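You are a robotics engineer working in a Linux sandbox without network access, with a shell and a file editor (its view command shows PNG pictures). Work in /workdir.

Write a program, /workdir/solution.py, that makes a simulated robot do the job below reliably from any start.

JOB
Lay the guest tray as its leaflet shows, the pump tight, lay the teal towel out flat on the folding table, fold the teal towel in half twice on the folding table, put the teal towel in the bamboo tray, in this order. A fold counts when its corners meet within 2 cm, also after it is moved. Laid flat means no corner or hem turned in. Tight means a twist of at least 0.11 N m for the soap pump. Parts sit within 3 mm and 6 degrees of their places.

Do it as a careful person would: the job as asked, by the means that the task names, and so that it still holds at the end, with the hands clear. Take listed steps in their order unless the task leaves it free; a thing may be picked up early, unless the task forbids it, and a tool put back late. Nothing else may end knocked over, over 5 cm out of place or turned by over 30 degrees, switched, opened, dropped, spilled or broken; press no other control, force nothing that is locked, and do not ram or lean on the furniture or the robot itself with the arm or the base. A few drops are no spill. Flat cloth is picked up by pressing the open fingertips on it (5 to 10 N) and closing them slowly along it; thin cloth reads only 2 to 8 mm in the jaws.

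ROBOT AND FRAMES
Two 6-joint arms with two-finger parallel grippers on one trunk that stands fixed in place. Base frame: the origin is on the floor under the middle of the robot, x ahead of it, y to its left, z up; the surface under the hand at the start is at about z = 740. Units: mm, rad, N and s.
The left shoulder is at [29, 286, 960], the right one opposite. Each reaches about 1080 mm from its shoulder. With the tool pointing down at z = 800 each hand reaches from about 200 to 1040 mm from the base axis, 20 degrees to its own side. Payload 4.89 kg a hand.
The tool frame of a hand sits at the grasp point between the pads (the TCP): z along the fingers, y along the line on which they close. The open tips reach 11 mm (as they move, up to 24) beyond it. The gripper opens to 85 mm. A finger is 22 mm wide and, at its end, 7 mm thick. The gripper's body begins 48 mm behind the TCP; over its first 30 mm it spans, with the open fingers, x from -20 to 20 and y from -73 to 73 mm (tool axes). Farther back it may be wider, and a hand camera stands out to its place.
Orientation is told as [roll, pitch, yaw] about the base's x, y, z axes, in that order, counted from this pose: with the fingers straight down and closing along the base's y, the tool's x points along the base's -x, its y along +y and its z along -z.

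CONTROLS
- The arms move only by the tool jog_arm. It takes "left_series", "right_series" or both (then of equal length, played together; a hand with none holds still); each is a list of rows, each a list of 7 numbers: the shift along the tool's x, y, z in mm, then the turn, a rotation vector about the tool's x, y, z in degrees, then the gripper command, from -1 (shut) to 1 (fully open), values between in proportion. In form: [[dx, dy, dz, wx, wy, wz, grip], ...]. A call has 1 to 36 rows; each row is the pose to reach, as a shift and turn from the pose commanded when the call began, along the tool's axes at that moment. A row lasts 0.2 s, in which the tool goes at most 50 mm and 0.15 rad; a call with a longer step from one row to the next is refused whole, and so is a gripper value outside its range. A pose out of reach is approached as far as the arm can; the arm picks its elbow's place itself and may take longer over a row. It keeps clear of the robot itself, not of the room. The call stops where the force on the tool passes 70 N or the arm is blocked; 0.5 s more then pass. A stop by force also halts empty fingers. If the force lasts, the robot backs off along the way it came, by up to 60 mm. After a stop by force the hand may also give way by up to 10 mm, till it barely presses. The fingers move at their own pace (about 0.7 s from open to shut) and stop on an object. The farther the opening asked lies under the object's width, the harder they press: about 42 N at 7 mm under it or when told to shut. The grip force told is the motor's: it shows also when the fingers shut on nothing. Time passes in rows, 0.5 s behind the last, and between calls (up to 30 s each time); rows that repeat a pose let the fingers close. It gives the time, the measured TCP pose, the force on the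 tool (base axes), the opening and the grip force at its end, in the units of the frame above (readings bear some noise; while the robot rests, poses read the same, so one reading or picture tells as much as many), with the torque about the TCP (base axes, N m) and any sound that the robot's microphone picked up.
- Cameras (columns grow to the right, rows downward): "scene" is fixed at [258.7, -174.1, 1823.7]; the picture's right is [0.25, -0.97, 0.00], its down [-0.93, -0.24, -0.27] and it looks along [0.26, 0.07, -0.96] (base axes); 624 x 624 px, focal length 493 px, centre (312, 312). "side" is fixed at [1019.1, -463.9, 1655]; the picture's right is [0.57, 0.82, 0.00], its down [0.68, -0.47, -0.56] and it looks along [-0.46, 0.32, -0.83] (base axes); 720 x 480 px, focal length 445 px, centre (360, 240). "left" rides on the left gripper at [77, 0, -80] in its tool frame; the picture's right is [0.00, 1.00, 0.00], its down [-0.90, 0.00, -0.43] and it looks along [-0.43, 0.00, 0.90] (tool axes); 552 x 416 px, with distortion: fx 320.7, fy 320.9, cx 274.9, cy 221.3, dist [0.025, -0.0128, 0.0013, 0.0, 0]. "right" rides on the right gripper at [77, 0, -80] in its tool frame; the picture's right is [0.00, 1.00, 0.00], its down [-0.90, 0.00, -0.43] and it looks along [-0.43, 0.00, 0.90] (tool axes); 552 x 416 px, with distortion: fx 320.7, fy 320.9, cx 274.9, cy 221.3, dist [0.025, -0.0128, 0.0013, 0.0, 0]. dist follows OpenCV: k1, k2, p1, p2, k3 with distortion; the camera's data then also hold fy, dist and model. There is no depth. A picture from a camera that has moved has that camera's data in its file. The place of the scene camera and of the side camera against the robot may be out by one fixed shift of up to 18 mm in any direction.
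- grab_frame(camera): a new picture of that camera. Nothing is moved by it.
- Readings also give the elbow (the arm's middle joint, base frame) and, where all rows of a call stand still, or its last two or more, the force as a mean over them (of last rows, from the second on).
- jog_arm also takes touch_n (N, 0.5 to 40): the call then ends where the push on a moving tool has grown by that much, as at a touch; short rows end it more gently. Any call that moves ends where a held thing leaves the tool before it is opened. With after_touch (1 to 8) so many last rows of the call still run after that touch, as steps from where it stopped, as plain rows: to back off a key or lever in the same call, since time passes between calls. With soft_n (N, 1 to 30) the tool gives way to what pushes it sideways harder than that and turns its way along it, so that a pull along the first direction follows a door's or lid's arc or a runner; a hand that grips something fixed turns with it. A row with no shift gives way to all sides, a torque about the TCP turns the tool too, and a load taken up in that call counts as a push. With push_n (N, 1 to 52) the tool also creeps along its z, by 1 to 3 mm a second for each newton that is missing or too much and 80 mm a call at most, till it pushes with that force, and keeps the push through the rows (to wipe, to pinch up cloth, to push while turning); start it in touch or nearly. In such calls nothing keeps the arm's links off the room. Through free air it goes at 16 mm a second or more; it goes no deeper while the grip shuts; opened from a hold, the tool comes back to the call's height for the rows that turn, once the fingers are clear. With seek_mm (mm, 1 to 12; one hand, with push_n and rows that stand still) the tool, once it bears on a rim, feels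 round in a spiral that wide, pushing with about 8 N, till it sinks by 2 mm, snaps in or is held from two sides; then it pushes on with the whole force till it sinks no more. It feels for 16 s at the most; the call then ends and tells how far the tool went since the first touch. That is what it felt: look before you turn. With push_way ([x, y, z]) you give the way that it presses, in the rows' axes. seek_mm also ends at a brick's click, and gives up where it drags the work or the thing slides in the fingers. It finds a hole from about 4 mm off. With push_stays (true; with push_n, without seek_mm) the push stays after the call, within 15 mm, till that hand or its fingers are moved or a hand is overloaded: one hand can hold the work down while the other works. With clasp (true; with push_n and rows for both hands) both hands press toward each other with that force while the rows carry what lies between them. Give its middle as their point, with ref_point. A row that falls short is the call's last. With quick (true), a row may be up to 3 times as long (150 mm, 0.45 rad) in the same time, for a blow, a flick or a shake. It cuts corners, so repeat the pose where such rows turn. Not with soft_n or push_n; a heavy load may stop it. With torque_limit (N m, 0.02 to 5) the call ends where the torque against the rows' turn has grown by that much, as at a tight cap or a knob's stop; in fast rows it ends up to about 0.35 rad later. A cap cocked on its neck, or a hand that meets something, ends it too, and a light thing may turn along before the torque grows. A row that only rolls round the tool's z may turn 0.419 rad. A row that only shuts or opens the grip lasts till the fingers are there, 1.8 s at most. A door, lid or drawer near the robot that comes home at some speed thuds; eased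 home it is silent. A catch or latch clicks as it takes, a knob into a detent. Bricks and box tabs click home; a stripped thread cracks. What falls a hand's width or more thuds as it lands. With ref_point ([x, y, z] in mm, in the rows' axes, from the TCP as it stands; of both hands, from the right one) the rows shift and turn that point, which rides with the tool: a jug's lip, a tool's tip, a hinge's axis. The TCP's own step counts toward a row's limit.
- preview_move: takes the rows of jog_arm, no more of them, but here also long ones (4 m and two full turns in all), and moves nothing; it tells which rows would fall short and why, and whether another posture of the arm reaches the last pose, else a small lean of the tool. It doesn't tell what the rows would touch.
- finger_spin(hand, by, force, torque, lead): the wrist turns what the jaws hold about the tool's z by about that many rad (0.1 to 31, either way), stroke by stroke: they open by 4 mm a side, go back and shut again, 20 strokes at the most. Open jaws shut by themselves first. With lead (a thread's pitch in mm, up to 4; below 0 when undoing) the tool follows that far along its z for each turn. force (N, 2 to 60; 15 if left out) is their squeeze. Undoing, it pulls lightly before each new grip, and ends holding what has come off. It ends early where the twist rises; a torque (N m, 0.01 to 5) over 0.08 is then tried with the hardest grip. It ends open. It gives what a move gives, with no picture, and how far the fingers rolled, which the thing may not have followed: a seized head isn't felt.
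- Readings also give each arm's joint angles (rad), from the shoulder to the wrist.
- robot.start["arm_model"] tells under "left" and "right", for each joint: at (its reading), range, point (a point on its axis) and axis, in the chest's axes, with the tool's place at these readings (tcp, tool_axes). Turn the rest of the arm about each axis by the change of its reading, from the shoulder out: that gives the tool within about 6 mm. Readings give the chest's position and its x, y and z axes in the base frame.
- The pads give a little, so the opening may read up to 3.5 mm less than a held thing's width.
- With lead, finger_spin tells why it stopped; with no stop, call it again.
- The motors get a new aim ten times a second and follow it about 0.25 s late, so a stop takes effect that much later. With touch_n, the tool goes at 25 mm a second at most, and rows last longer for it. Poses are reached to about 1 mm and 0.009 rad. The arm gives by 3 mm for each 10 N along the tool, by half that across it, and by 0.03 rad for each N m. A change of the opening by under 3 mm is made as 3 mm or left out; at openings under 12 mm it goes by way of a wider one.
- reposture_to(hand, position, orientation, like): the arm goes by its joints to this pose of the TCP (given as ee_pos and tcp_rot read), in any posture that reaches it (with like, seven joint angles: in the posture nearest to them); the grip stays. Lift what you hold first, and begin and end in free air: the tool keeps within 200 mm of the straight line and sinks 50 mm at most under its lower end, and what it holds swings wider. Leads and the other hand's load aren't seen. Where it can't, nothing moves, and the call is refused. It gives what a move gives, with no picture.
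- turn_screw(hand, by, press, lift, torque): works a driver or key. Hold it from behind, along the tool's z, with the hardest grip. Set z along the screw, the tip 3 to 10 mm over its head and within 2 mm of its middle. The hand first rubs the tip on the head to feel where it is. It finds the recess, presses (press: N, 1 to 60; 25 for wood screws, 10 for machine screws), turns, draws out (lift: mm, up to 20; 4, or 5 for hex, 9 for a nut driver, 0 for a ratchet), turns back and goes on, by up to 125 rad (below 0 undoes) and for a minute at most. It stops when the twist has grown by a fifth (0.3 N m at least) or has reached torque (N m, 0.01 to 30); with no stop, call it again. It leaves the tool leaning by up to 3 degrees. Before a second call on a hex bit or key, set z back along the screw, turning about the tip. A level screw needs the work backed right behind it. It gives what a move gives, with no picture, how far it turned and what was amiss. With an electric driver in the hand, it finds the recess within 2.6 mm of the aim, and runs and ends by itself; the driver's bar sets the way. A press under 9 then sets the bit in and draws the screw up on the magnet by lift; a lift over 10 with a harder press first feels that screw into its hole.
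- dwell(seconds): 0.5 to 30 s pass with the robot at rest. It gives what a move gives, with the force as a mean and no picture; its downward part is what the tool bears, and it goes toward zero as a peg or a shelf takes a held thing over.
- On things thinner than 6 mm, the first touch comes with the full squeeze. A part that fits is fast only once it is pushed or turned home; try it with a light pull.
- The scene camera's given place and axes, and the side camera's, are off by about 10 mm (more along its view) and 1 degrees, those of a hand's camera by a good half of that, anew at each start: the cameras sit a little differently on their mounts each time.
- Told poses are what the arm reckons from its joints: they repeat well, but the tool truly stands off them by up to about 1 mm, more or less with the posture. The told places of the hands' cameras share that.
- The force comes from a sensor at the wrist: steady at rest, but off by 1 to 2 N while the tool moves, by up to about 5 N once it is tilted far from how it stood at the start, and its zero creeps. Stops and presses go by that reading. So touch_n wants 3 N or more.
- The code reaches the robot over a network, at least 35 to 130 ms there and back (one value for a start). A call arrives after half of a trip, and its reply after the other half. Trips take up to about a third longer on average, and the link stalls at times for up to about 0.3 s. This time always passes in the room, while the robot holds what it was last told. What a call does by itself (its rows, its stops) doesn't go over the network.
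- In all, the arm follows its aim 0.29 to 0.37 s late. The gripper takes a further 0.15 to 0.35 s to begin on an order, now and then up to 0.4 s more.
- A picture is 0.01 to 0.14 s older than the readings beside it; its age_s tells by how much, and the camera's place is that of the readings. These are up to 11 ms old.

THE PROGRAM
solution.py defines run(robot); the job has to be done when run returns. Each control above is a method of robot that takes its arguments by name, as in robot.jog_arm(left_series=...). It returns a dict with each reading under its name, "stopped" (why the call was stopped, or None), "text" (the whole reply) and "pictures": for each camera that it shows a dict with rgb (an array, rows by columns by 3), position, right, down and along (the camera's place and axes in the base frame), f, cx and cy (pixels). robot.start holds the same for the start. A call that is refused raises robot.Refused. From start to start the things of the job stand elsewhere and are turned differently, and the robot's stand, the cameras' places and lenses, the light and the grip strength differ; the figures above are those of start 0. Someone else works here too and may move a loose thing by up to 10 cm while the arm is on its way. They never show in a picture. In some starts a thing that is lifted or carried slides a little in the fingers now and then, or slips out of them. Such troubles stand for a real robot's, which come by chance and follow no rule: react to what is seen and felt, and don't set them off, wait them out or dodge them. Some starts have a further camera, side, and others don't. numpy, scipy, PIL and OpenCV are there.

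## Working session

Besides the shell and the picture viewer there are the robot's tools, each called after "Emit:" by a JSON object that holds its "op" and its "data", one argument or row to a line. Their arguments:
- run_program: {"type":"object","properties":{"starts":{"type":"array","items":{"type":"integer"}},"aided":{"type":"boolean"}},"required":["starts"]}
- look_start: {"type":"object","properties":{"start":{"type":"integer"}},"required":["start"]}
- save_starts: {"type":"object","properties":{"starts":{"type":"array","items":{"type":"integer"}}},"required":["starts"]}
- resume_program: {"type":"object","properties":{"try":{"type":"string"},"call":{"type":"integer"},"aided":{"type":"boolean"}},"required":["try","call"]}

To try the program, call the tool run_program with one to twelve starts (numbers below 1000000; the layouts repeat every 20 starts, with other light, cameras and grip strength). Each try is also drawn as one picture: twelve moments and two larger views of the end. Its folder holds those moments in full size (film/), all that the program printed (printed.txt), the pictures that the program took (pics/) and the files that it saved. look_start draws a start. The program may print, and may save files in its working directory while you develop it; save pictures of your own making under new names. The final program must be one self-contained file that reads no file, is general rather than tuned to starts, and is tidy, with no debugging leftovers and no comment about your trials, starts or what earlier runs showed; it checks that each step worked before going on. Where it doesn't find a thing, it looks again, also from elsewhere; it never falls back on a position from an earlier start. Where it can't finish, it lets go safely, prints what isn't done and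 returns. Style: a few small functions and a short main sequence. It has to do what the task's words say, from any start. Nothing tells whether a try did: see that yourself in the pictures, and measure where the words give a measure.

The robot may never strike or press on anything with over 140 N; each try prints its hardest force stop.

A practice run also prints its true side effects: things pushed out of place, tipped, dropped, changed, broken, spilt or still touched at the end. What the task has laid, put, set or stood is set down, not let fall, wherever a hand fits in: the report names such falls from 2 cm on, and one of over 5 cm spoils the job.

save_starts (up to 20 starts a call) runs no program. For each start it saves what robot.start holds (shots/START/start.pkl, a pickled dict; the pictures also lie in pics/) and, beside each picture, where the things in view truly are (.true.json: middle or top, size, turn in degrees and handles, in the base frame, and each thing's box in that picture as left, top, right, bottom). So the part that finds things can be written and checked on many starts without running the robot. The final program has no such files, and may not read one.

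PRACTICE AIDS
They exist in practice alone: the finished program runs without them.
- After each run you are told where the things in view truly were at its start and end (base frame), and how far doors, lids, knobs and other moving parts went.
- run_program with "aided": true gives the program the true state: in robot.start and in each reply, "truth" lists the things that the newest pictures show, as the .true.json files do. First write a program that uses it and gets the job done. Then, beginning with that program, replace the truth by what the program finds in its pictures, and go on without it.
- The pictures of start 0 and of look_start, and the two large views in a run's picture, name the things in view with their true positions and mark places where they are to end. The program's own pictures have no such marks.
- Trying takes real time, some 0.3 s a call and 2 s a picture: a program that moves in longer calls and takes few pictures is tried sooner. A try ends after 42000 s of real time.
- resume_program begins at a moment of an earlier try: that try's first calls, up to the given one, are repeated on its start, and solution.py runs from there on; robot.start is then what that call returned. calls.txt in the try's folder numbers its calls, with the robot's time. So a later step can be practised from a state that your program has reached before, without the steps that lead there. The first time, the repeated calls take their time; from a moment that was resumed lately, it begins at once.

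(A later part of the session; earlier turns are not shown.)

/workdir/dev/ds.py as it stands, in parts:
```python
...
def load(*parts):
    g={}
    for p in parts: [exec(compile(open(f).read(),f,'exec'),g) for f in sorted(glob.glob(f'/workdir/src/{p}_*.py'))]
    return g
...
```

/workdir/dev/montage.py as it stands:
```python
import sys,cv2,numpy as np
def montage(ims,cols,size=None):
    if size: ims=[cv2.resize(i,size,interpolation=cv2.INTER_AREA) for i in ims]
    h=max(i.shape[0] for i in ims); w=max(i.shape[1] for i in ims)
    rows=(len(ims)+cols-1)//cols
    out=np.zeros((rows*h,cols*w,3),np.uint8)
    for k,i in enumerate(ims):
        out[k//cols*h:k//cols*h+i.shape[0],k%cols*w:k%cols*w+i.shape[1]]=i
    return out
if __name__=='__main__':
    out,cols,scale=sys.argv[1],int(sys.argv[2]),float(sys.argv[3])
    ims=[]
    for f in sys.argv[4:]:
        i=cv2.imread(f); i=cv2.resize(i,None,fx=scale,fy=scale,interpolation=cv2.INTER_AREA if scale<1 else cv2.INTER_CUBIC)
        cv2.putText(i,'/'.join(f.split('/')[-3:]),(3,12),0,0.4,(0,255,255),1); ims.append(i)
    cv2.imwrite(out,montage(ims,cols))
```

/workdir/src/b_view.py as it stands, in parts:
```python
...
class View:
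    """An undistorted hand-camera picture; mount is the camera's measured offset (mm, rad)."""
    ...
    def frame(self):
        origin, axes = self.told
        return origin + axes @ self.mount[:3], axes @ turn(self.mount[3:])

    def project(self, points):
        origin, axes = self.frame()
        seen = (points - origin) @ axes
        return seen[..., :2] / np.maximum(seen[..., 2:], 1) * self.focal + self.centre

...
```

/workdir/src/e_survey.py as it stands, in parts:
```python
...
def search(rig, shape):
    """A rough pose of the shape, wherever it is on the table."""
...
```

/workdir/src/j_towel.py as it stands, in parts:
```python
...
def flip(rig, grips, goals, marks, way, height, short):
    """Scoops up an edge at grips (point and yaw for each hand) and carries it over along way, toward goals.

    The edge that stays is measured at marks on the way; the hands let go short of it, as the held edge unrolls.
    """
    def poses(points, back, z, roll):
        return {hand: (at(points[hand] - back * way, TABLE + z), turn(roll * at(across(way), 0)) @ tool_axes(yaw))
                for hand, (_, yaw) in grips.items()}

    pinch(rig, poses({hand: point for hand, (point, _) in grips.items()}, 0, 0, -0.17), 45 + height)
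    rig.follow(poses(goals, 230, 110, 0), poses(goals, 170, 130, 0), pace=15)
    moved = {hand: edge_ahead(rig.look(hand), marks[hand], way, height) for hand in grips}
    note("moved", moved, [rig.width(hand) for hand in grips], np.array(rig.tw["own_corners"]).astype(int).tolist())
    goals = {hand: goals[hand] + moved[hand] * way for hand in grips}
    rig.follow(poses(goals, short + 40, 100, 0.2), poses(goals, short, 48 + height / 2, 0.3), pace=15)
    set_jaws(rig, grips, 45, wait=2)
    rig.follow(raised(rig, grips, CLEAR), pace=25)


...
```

View /workdir/view/a.png

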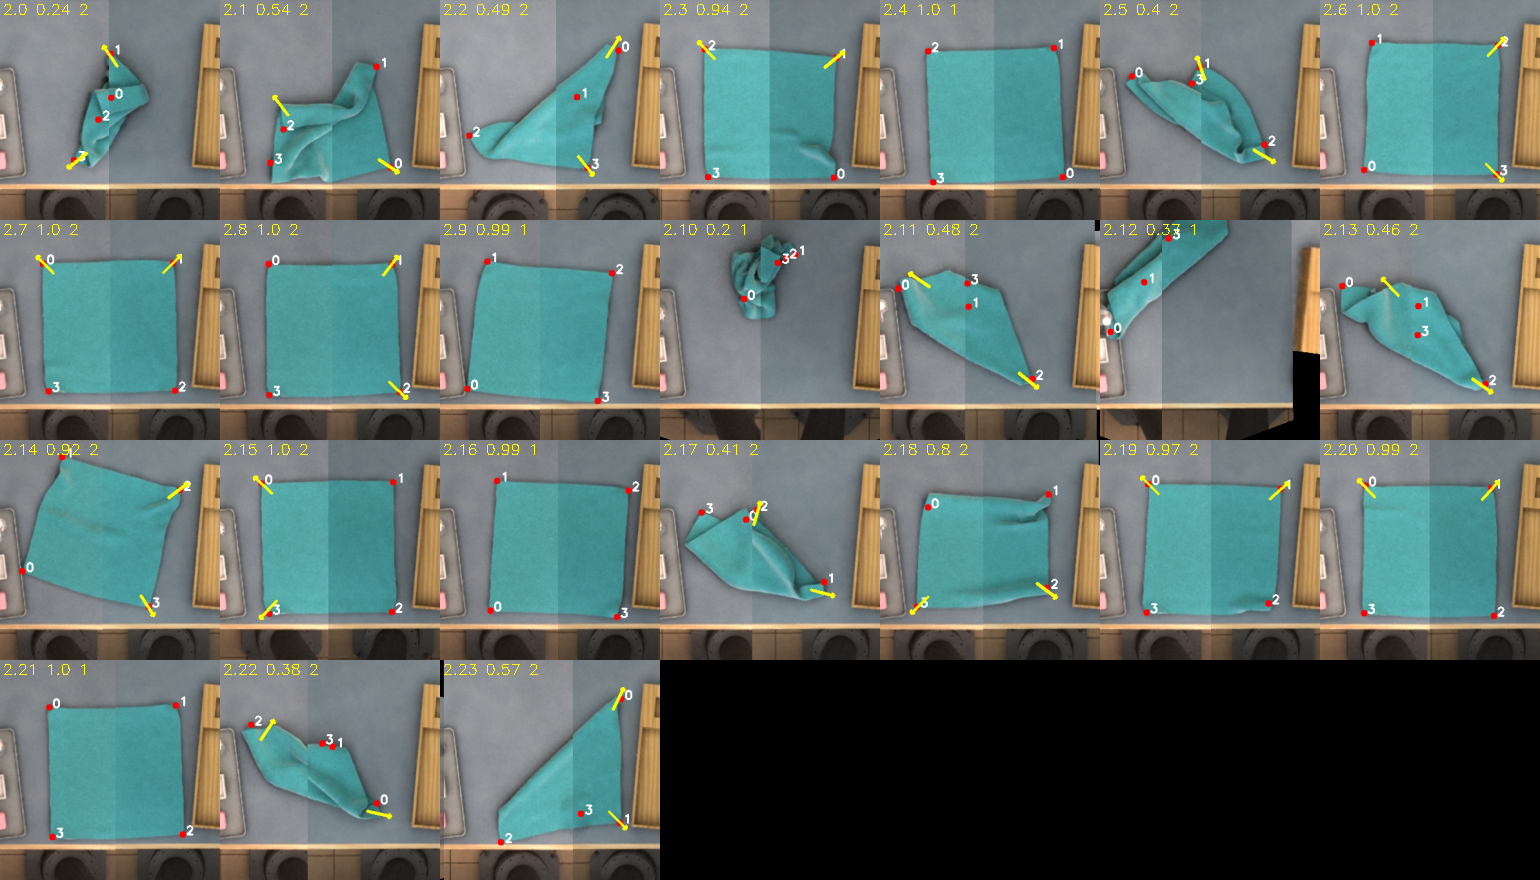

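```bash
cd /workdir/dev && cat > t_corner.py <<'E'
import pickle,glob,sys,cv2,numpy as np
exec(open('/workdir/src/a_base.py').read()); exec(open('/workdir/src/b_view.py').read())
from montage import montage
D=pickle.load(open('/workdir/runs/032_start2/data.pkl','rb'))
print(D[6]['tw'])
ims=[]
for k in (4,6,7,8,9,15,19,21):
    e=D[k]
    for c in e['tw']['own_corners']:
        best=None
        for told,mount,focal,centre,rgb in e['views']:
            v=View.__new__(View); v.told,v.mount,v.focal,v.centre=told,mount,focal,centre
            p=v.project(np.array(c,float))
            d=norm(v.frame()[0][:2]-c[:2])
            if 30<p[0]<520 and 30<p[1]<260 and (best is None or d<best[0]): best=(d,p,rgb)
        if best is None: continue
        _,p,rgb=best
        im=cv2.getRectSubPix(rgb,(48,48),tuple(map(float,p)))[...,::-1]
        im=cv2.resize(im,(190,190),interpolation=cv2.INTER_CUBIC); cv2.circle(im,(95,95),2,(0,0,255),-1)
        cv2.putText(im,f"{k} z{c[2]:.0f}",(2,14),0,0.5,(0,255,255),1); ims.append(im)
cv2.imwrite('/workdir/view/a.png',montage(ims,8))
E
python3 t_corner.py
```

```text
{'name': 'teal towel', 'centre': [530.0, 62.0, 743.0], 'corners': [[675.0, -90.0, 747.0], [681.0, 202.0, 754.0], [386.0, 220.0, 743.0], [376.0, -87.0, 743.0]], 'top_z': 754.0, 'own_corners': [[386.0, 220.0, 743.0], [681.0, 202.0, 754.0], [675.0, -90.0, 747.0], [376.0, -87.0, 743.0]], 'lies_open': 1.0}
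```

View /workdir/view/a.png

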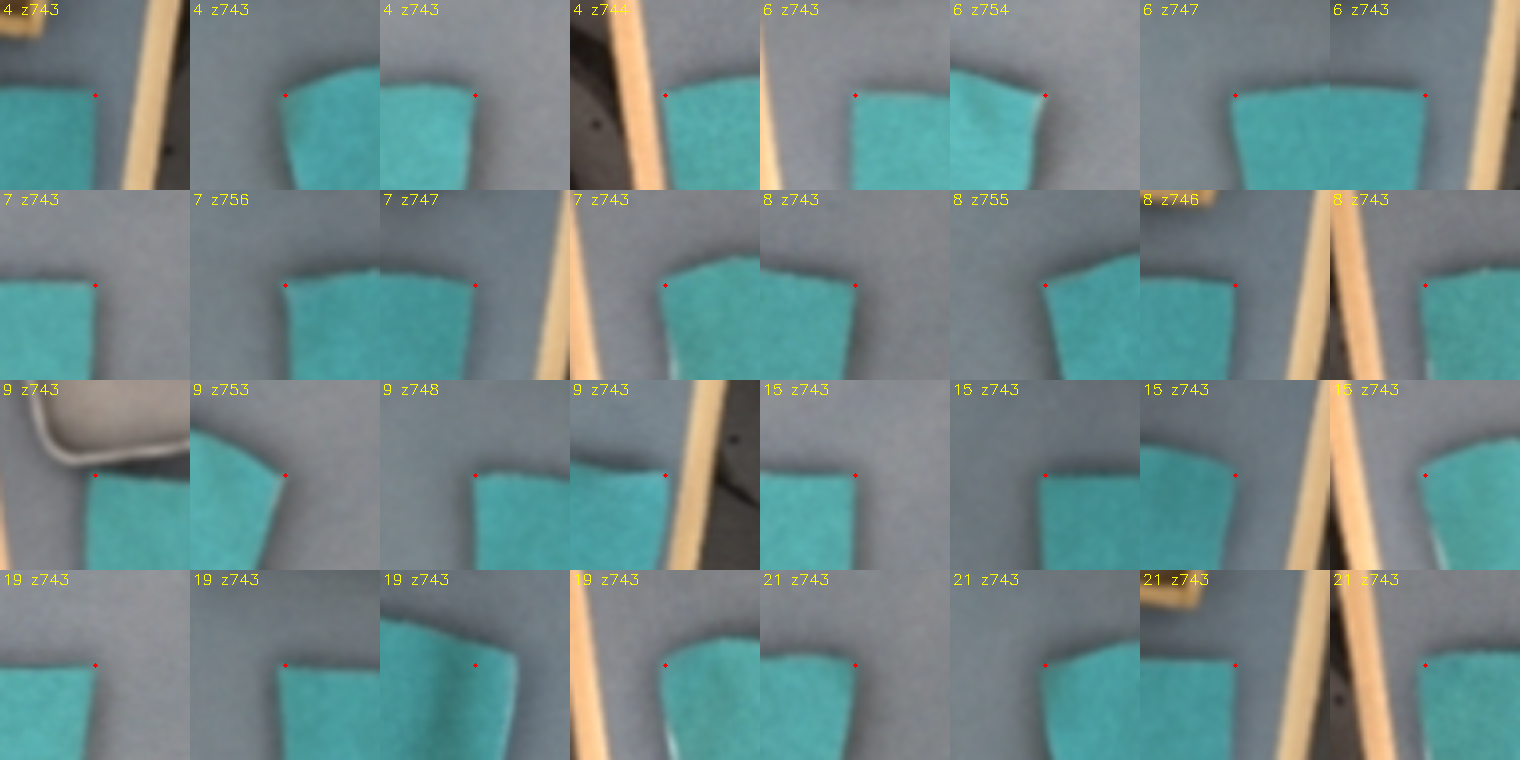

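```bash
cd /workdir && for s in 5 8 12 13; do echo == $s; cut -c1-190 runs/032_start$s/log.txt | grep -E "flat |fold|moved|trouble|tray|spot" | head -30; done; grep -B3 -A1 -n "refus\|Refus" runs/032_start7/calls.txt | cut -c1-300 | head -20;  cd dev; python3 plot.py 032 5,8 260
```

```text
== 5
  47.2 spot [486.0, -56.0] 181.59
 172.8 seen flat open 0.98 top 750.0 sides [294.0, 294.0, 300.0, 304.0] [[631, -209, 743], [626, 86, 749], [321, 85, 743], [330, -223, 743]]
 192.8 moved {'left': np.float64(-21.0), 'right': np.float64(-15.0)} [4.9, 4.3] [[507, -205, 848], [494, 89, 861], [344, 86, 743], [353, -221, 743]]
 207.1 seen fold1 open 0.51 top 756.0 sides [140.0, 302.0, 136.0, 310.0] [[348, -203, 750], [353, 95, 750], [344, 86, 743], [353, -221, 743]]
 226.2 moved {'right': np.float64(-25.0)} [10.8] [[348, -82, 865], [353, 64, 750], [343, 55, 743], [377, -116, 840]]
 238.1 seen fold2 open 0.26 top 773.0 sides [148.0, 138.0, 143.0, 147.0] [[345, 48, 756], [354, 65, 747], [343, 55, 743], [347, 52, 763]]
 250.9 tray [513.11, -409.53, 740.0, 0.32] 1.0
 279.2 seen tray open 0.26 top 781.0 sides [140.0, 132.0, 146.0, 145.0] [[384, -409, 761], [388, -388, 754], [376, -388, 748], [385, -406, 768]]
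 654.8 seen flat open 0.99 top 749.0 sides [297.0, 302.0, 293.0, 290.0] [[340, -194, 743], [327, 98, 743], [624, 126, 743], [644, -180, 743]]
 675.0 moved {'left': np.float64(-10.0), 'right': np.float64(-4.5)} [4.9, 2.9] [[352, -191, 743], [340, 106, 743], [500, 119, 847], [516, -172, 860]]
 689.3 seen fold1 open 0.54 top 758.0 sides [158.0, 301.0, 147.0, 290.0] [[352, -191, 743], [340, 106, 743], [354, 107, 757], [382, -185, 753]]
 709.4 moved {'right': np.float64(-23.0)} [8.5] [[351, -81, 849], [341, 76, 743], [354, 76, 756], [386, -85, 859]]
 720.6 seen fold2 open 0.28 top 779.0 sides [160.0, 146.0, 147.0, 144.0] [[340, 57, 758], [341, 76, 743], [353, 76, 752], [373, 83, 755]]
== 8
  49.8 spot [490.0, -48.0] 185.08
 388.2 seen flat open 1.0 top 749.0 sides [294.0, 296.0, 299.0, 303.0] [[636, 95, 743], [633, -201, 749], [335, -210, 743], [332, 99, 743]]
 409.8 trouble the towel's lower edge is not to be seen
 887.6 seen flat open 0.98 top 750.0 sides [295.0, 299.0, 298.0, 292.0] [[346, -201, 743], [648, -210, 743], [643, 95, 743], [343, 94, 750]]
 909.2 moved {'left': np.float64(-14.5), 'right': np.float64(-16.5)} [4.3, 4.3] [[369, -205, 743], [520, -187, 848], [516, 107, 847], [361, 96, 750]]
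 924.1 seen fold1 open 0.52 top 761.0 sides [141.0, 300.0, 146.0, 293.0] [[369, -205, 743], [377, -191, 760], [378, 104, 755], [361, 96, 750]]
 943.9 moved {'right': np.float64(-4.5)} [10.8] [[376, -103, 853], [375, -81, 871], [376, 91, 755], [359, 83, 750]]
 956.0 seen fold2 open 0.27 top 781.0 sides [150.0, 149.0, 149.0, 143.0] [[361, 67, 764], [368, 78, 753], [375, 91, 753], [359, 83, 750]]
== 12
  49.8 spot [578.0, 60.0] 172.0
 240.1 trouble row 1 steps farther than a row can; nothing moved
 390.1 seen flat open 0.99 top 753.0 sides [294.0, 289.0, 302.0, 301.0] [[720, -59, 743], [752, 229, 746], [448, 272, 743], [420, -36, 743]]
 411.1 trouble the towel's lower edge is not to be seen
 517.7 seen flat open 0.98 top 755.0 sides [293.0, 282.0, 303.0, 300.0] [[438, 233, 746], [745, 216, 743], [739, -73, 746], [439, -75, 743]]
 537.8 trouble the towel's lower edge is not to be seen
== 13
  46.7 spot [614.0, -12.0] 160.45
 113.6 trouble row 1 steps farther than a row can; nothing moved
 150.7 trouble stopped in row 3 (left hand): the held thing left the tool; the commanded pose is now the measured one
 347.1 trouble row 1 steps farther than a row can; nothing moved
41
```

View /workdir/view/a.png

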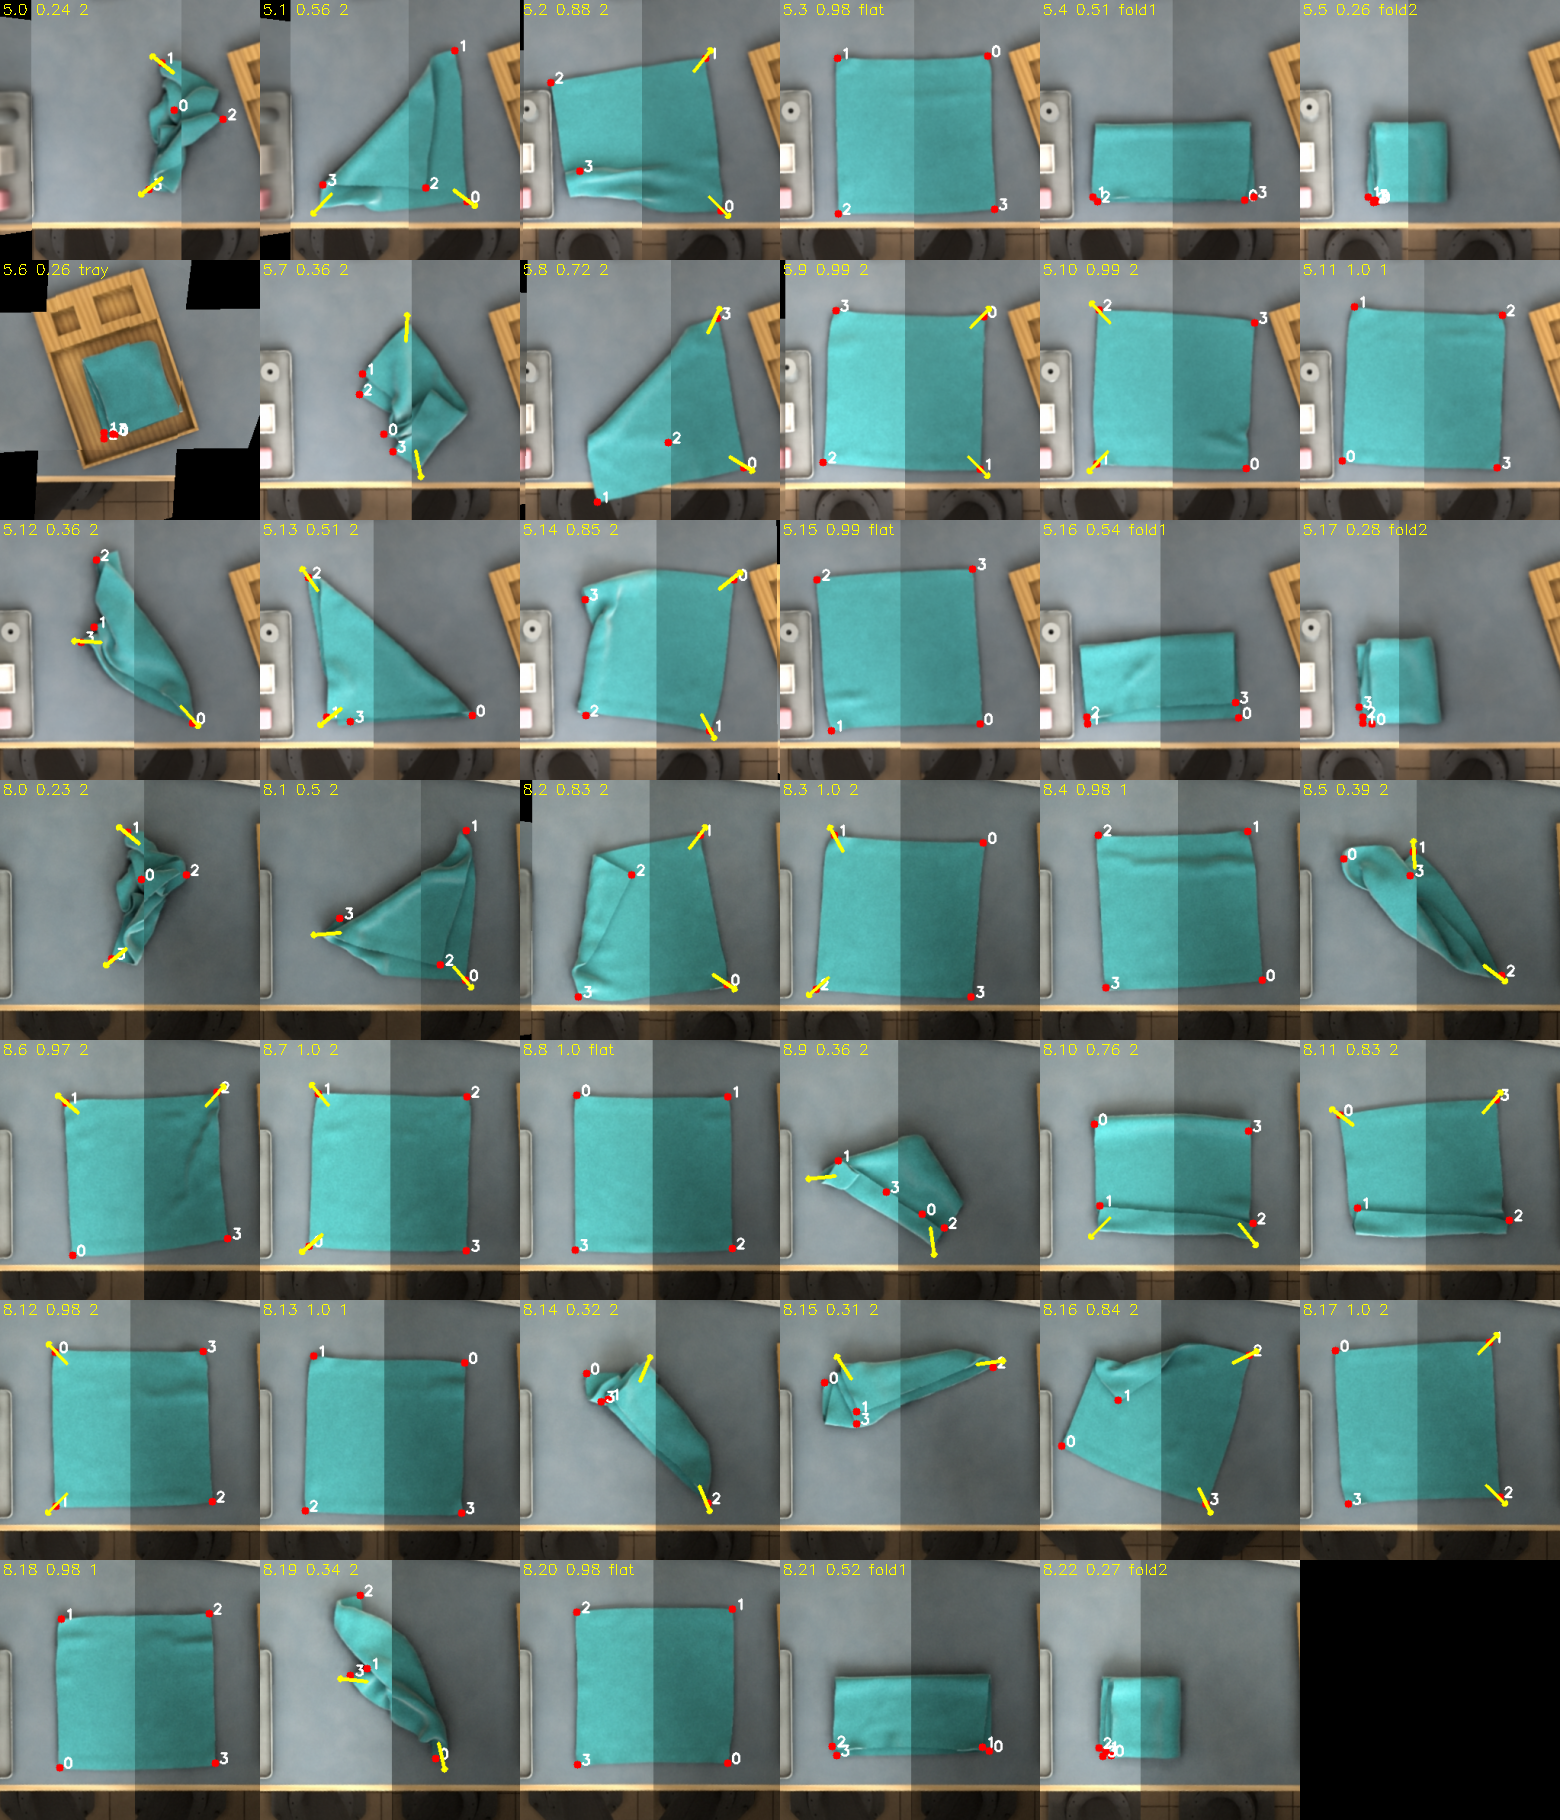

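```bash
cd /workdir && awk '$0 ~ /5[5-7][0-9]\.[0-9]/' runs/032_start7/calls.txt | cut -c1-260 | head -30; echo; head -3 runs/032_start13/calls.txt | cut -c1-200; ls runs/032_start12/pics | sed -n 40,70p | tr '\n' ' '; grep -n "grab" runs/032_start12/calls.txt | sed -n 30,46p | cut -c1-100
```

```text
227 551.5 s jog_arm
228 551.6 s grab_frame
229 551.9 s grab_frame
230 556.1 s jog_arm
231 560.5 s jog_arm
232 563.5 s jog_arm
233 569.7 s jog_arm
234 571.7 s jog_arm
235 575.0 s jog_arm
236 576.3 s jog_arm
237 577.3 s jog_arm
238 578.1 s jog_arm
239 579.4 s jog_arm

1 1.9 s jog_arm
2 2.0 s grab_frame
3 2.0 s grab_frame
038_right.png 041_left.json 041_left.png 042_right.json 042_right.png 044_left.json 044_left.png 045_right.json 045_right.png 065_left.json 065_left.png 066_right.json 066_right.png 068_left.json 068_left.png 069_right.json 069_right.png 088_left.json 088_left.png 089_right.json 089_right.png 107_left.json 107_left.png 108_right.json 108_right.png 125_left.json 125_left.png 126_right.json 126_right.png 149_left.json 149_left.png 100:100 216.6 s grab_frame
119:119 261.4 s grab_frame
120:120 261.5 s grab_frame
122:122 263.1 s grab_frame
123:123 263.1 s grab_frame
137:137 304.2 s grab_frame
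138:138 304.3 s grab_frame
140:140 307.9 s grab_frame
141:141 308.0 s grab_frame
153:153 345.7 s grab_frame
154:154 345.7 s grab_frame
156:156 348.6 s grab_frame
157:157 348.6 s grab_frame
171:171 390.2 s grab_frame
172:172 390.3 s grab_frame
179:179 411.1 s grab_frame
180:180 411.2 s grab_frame
```

```bash
cd /workdir && head -16 runs/032_start13/log.txt | cut -c1-200; awk '$2>80 && $2<135' runs/032_start13/calls.txt; grep -B4 "row 1" runs/032_start12/log.txt runs/032_start13/log.txt | cut -c1-200;  awk '$2>215 && $2<250' runs/032_start12/calls.txt; ls runs/032_start12/pics | grep png | tr '\n' ' '
```

```text
  21.7 calibration right 1.0 [0.55, -2.54, 5.84, -15.92, -0.35, -18.1] 1
  40.4 calibration left 0.76 [-2.45, -3.55, -10.91, 5.86, 2.29, 26.28] 3
  46.7 spot [614.0, -12.0] 160.45
  50.9 flat? 1 [211.86, 122.07, 247.27, 38.87] 0.21 27.11 -0.46 78.17
  50.9 seen 2 open 0.24 top 797.0 sides [212.0, 122.0, 247.0, 39.0] [[682, -26, 743], [782, -23, 752], [614, 7, 788], [544, 60, 743]]
  64.6 pinched [(np.float64(770.6), 3.2), (np.float64(771.9), 7.7)]
  76.0 stretched 374.0 [2.4, 6.1]
  91.2 flat? 3 [290.76, 341.17, 84.96, 300.72] 0.69 100.42 0.18 0.0
  91.2 seen 1 open 0.69 top 768.0 sides [291.0, 341.0, 85.0, 301.0] [[485, -187, 744], [774, -117, 745], [532, -53, 743], [439, 115, 749]]
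 106.4 pinched [(np.float64(766.4), 4.5)]
 113.6 trouble row 1 steps farther than a row can; nothing moved
 135.6 flat? 2 [257.2, 55.7, 217.51, 89.64] 0.27 30.28 0.26 50.38
 135.6 seen 2 open 0.32 top 801.0 sides [257.0, 56.0, 218.0, 90.0] [[584, -154, 753], [580, -161, 757], [658, -161, 747], [733, 3, 749]]
 149.5 pinched [(np.float64(770.6), 0.0), (np.float64(770.1), 7.2)]
 150.7 trouble stopped in row 3 (left hand): the held thing left the tool; the commanded pose is now the measured one
 173.7 flat? 1 [117.32, 95.21, 148.55, 123.12] 0.19 24.12 0.12 32.56
47 83.6 s jog_arm
48 86.6 s jog_arm
49 88.7 s jog_arm
50 91.2 s jog_arm
51 91.3 s grab_frame
52 91.3 s grab_frame
53 95.6 s jog_arm
54 100.1 s jog_arm
55 103.2 s jog_arm
56 106.4 s jog_arm
57 107.9 s jog_arm
58 111.2 s jog_arm
59 112.7 s jog_arm
60 113.6 s jog_arm
61 114.5 s jog_arm
62 115.6 s jog_arm
63 117.2 s jog_arm
64 120.3 s jog_arm
65 124.6 s jog_arm
66 125.9 s jog_arm
67 127.4 s jog_arm
68 128.7 s jog_arm
69 129.8 s jog_arm
runs/032_start12/log.txt- 200.9 stretched 284.4 [2.7, 3.1]
runs/032_start12/log.txt- 216.5 flat? 4 [273.88, 299.4, 279.98, 300.7] 0.97 4.97 0.04 15.83
runs/032_start12/log.txt- 216.5 seen 1 open 0.93 top 762.0 sides [274.0, 299.0, 280.0, 301.0] [[717, -91, 743], [707, 207, 750], [435, 203, 743], [440, -104, 743]]
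runs/032_start12/log.txt- 232.3 pinched [(np.float64(768.4), 4.8)]
runs/032_start12/log.txt: 240.1 trouble row 1 steps farther than a row can; nothing moved
--
runs/032_start13/log.txt-  76.0 stretched 374.0 [2.4, 6.1]
runs/032_start13/log.txt-  91.2 flat? 3 [290.76, 341.17, 84.96, 300.72] 0.69 100.42 0.18 0.0
runs/032_start13/log.txt-  91.2 seen 1 open 0.69 top 768.0 sides [291.0, 341.0, 85.0, 301.0] [[485, -187, 744], [774, -117, 745], [532, -53, 743], [439, 115, 749]]
runs/032_start13/log.txt- 106.4 pinched [(np.float64(766.4), 4.5)]
runs/032_start13/log.txt: 113.6 trouble row 1 steps farther than a row can; nothing moved
--
runs/032_start13/log.txt- 307.9 stretched 266.21 [2.9, 7.2]
runs/032_start13/log.txt- 324.3 flat? 3 [163.28, 262.59, 292.86, 217.43] 0.63 2.64 0.32 30.32
runs/032_start13/log.txt- 324.3 seen 1 open 0.63 top 775.0 sides [163.0, 263.0, 293.0, 217.0] [[763, 117, 749], [479, 24, 745], [641, -101, 743], [761, -102, 749]]
runs/032_start13/log.txt- 340.1 pinched [(np.float64(774.7), 10.4)]
runs/032_start13/log.txt: 347.1 trouble row 1 steps farther than a row can; nothing moved
98 216.5 s jog_arm
99 216.5 s grab_frame
100 216.6 s grab_frame
101 221.7 s jog_arm
102 226.1 s jog_arm
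103 229.1 s jog_arm
104 232.3 s jog_arm
105 234.4 s jog_arm
106 237.7 s jog_arm
107 239.2 s jog_arm
108 240.1 s jog_arm
109 241.0 s jog_arm
110 242.1 s jog_arm
111 243.5 s jog_arm
112 246.6 s jog_arm
000_left.png 000_right.png 000_scene.png 000_side.png 002_left.png 003_right.png 006_left.png 007_right.png 011_right.png 013_right.png 016_right.png 018_right.png 021_right.png 025_left.png 027_left.png 030_left.png 032_left.png 035_left.png 037_left.png 038_right.png 041_left.png 042_right.png 044_left.png 045_right.png 065_left.png 066_right.png 068_left.png 069_right.png 088_left.png 089_right.png 107_left.png 108_right.png 125_left.png 126_right.png 149_left.png 150_right.png 152_left.png 153_right.png 170_left.png 171_right.png 173_left.png 174_right.png 188_left.png 189_right.png 191_left.png 192_right.png 208_left.png 209_right.png 217_left.png 218_right.png 231_left.png 232_right.png 234_left.png 235_right.png 249_left.png 250_right.png 252_left.png 253_right.png 268_left.png 269_right.png 277_left.png 278_right.png 
```

```bash
cd /workdir/dev && cat show.sh; python3 - <<'E'
import cv2,glob
from montage import montage
f=[f'/workdir/runs/032_start12/pics/{n}.png' for n in ('217_left','218_right','277_left','278_right')]
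import re
print([l for l in open('/workdir/runs/032_start5/calls.txt') if re.search(r' (19[12]|22[56])\.',l)])
print(sorted(x.split('/')[-1] for x in glob.glob('/workdir/runs/032_start5/pics/*.png'))[24:44])
cv2.imwrite('/workdir/view/a.png',montage([cv2.imread(x) for x in f],2))
E
```

```text
#!/bin/bash
cd /workdir; d=$(ls -d runs/* | tail -1); cut -c1-${3:-160} $d/log.txt | grep -v touch; python3 dev/montage.py view/a.png 3 ${2:-0.7} $(ls $d/pics/*.png | tail -${1:-6})
['88 192.8 s jog_arm\n', '89 192.9 s grab_frame\n', '102 226.2 s jog_arm\n', '103 226.2 s grab_frame\n']
['065_left.png', '066_right.png', '085_left.png', '086_right.png', '104_left.png', '105_right.png', '114_left.png', '115_right.png', '121_left.png', '122_right.png', '130_right.png', '136_left.png', '137_right.png', '141_right.png', '143_right.png', '154_right.png', '156_right.png', '169_left.png', '170_right.png', '186_left.png']
```

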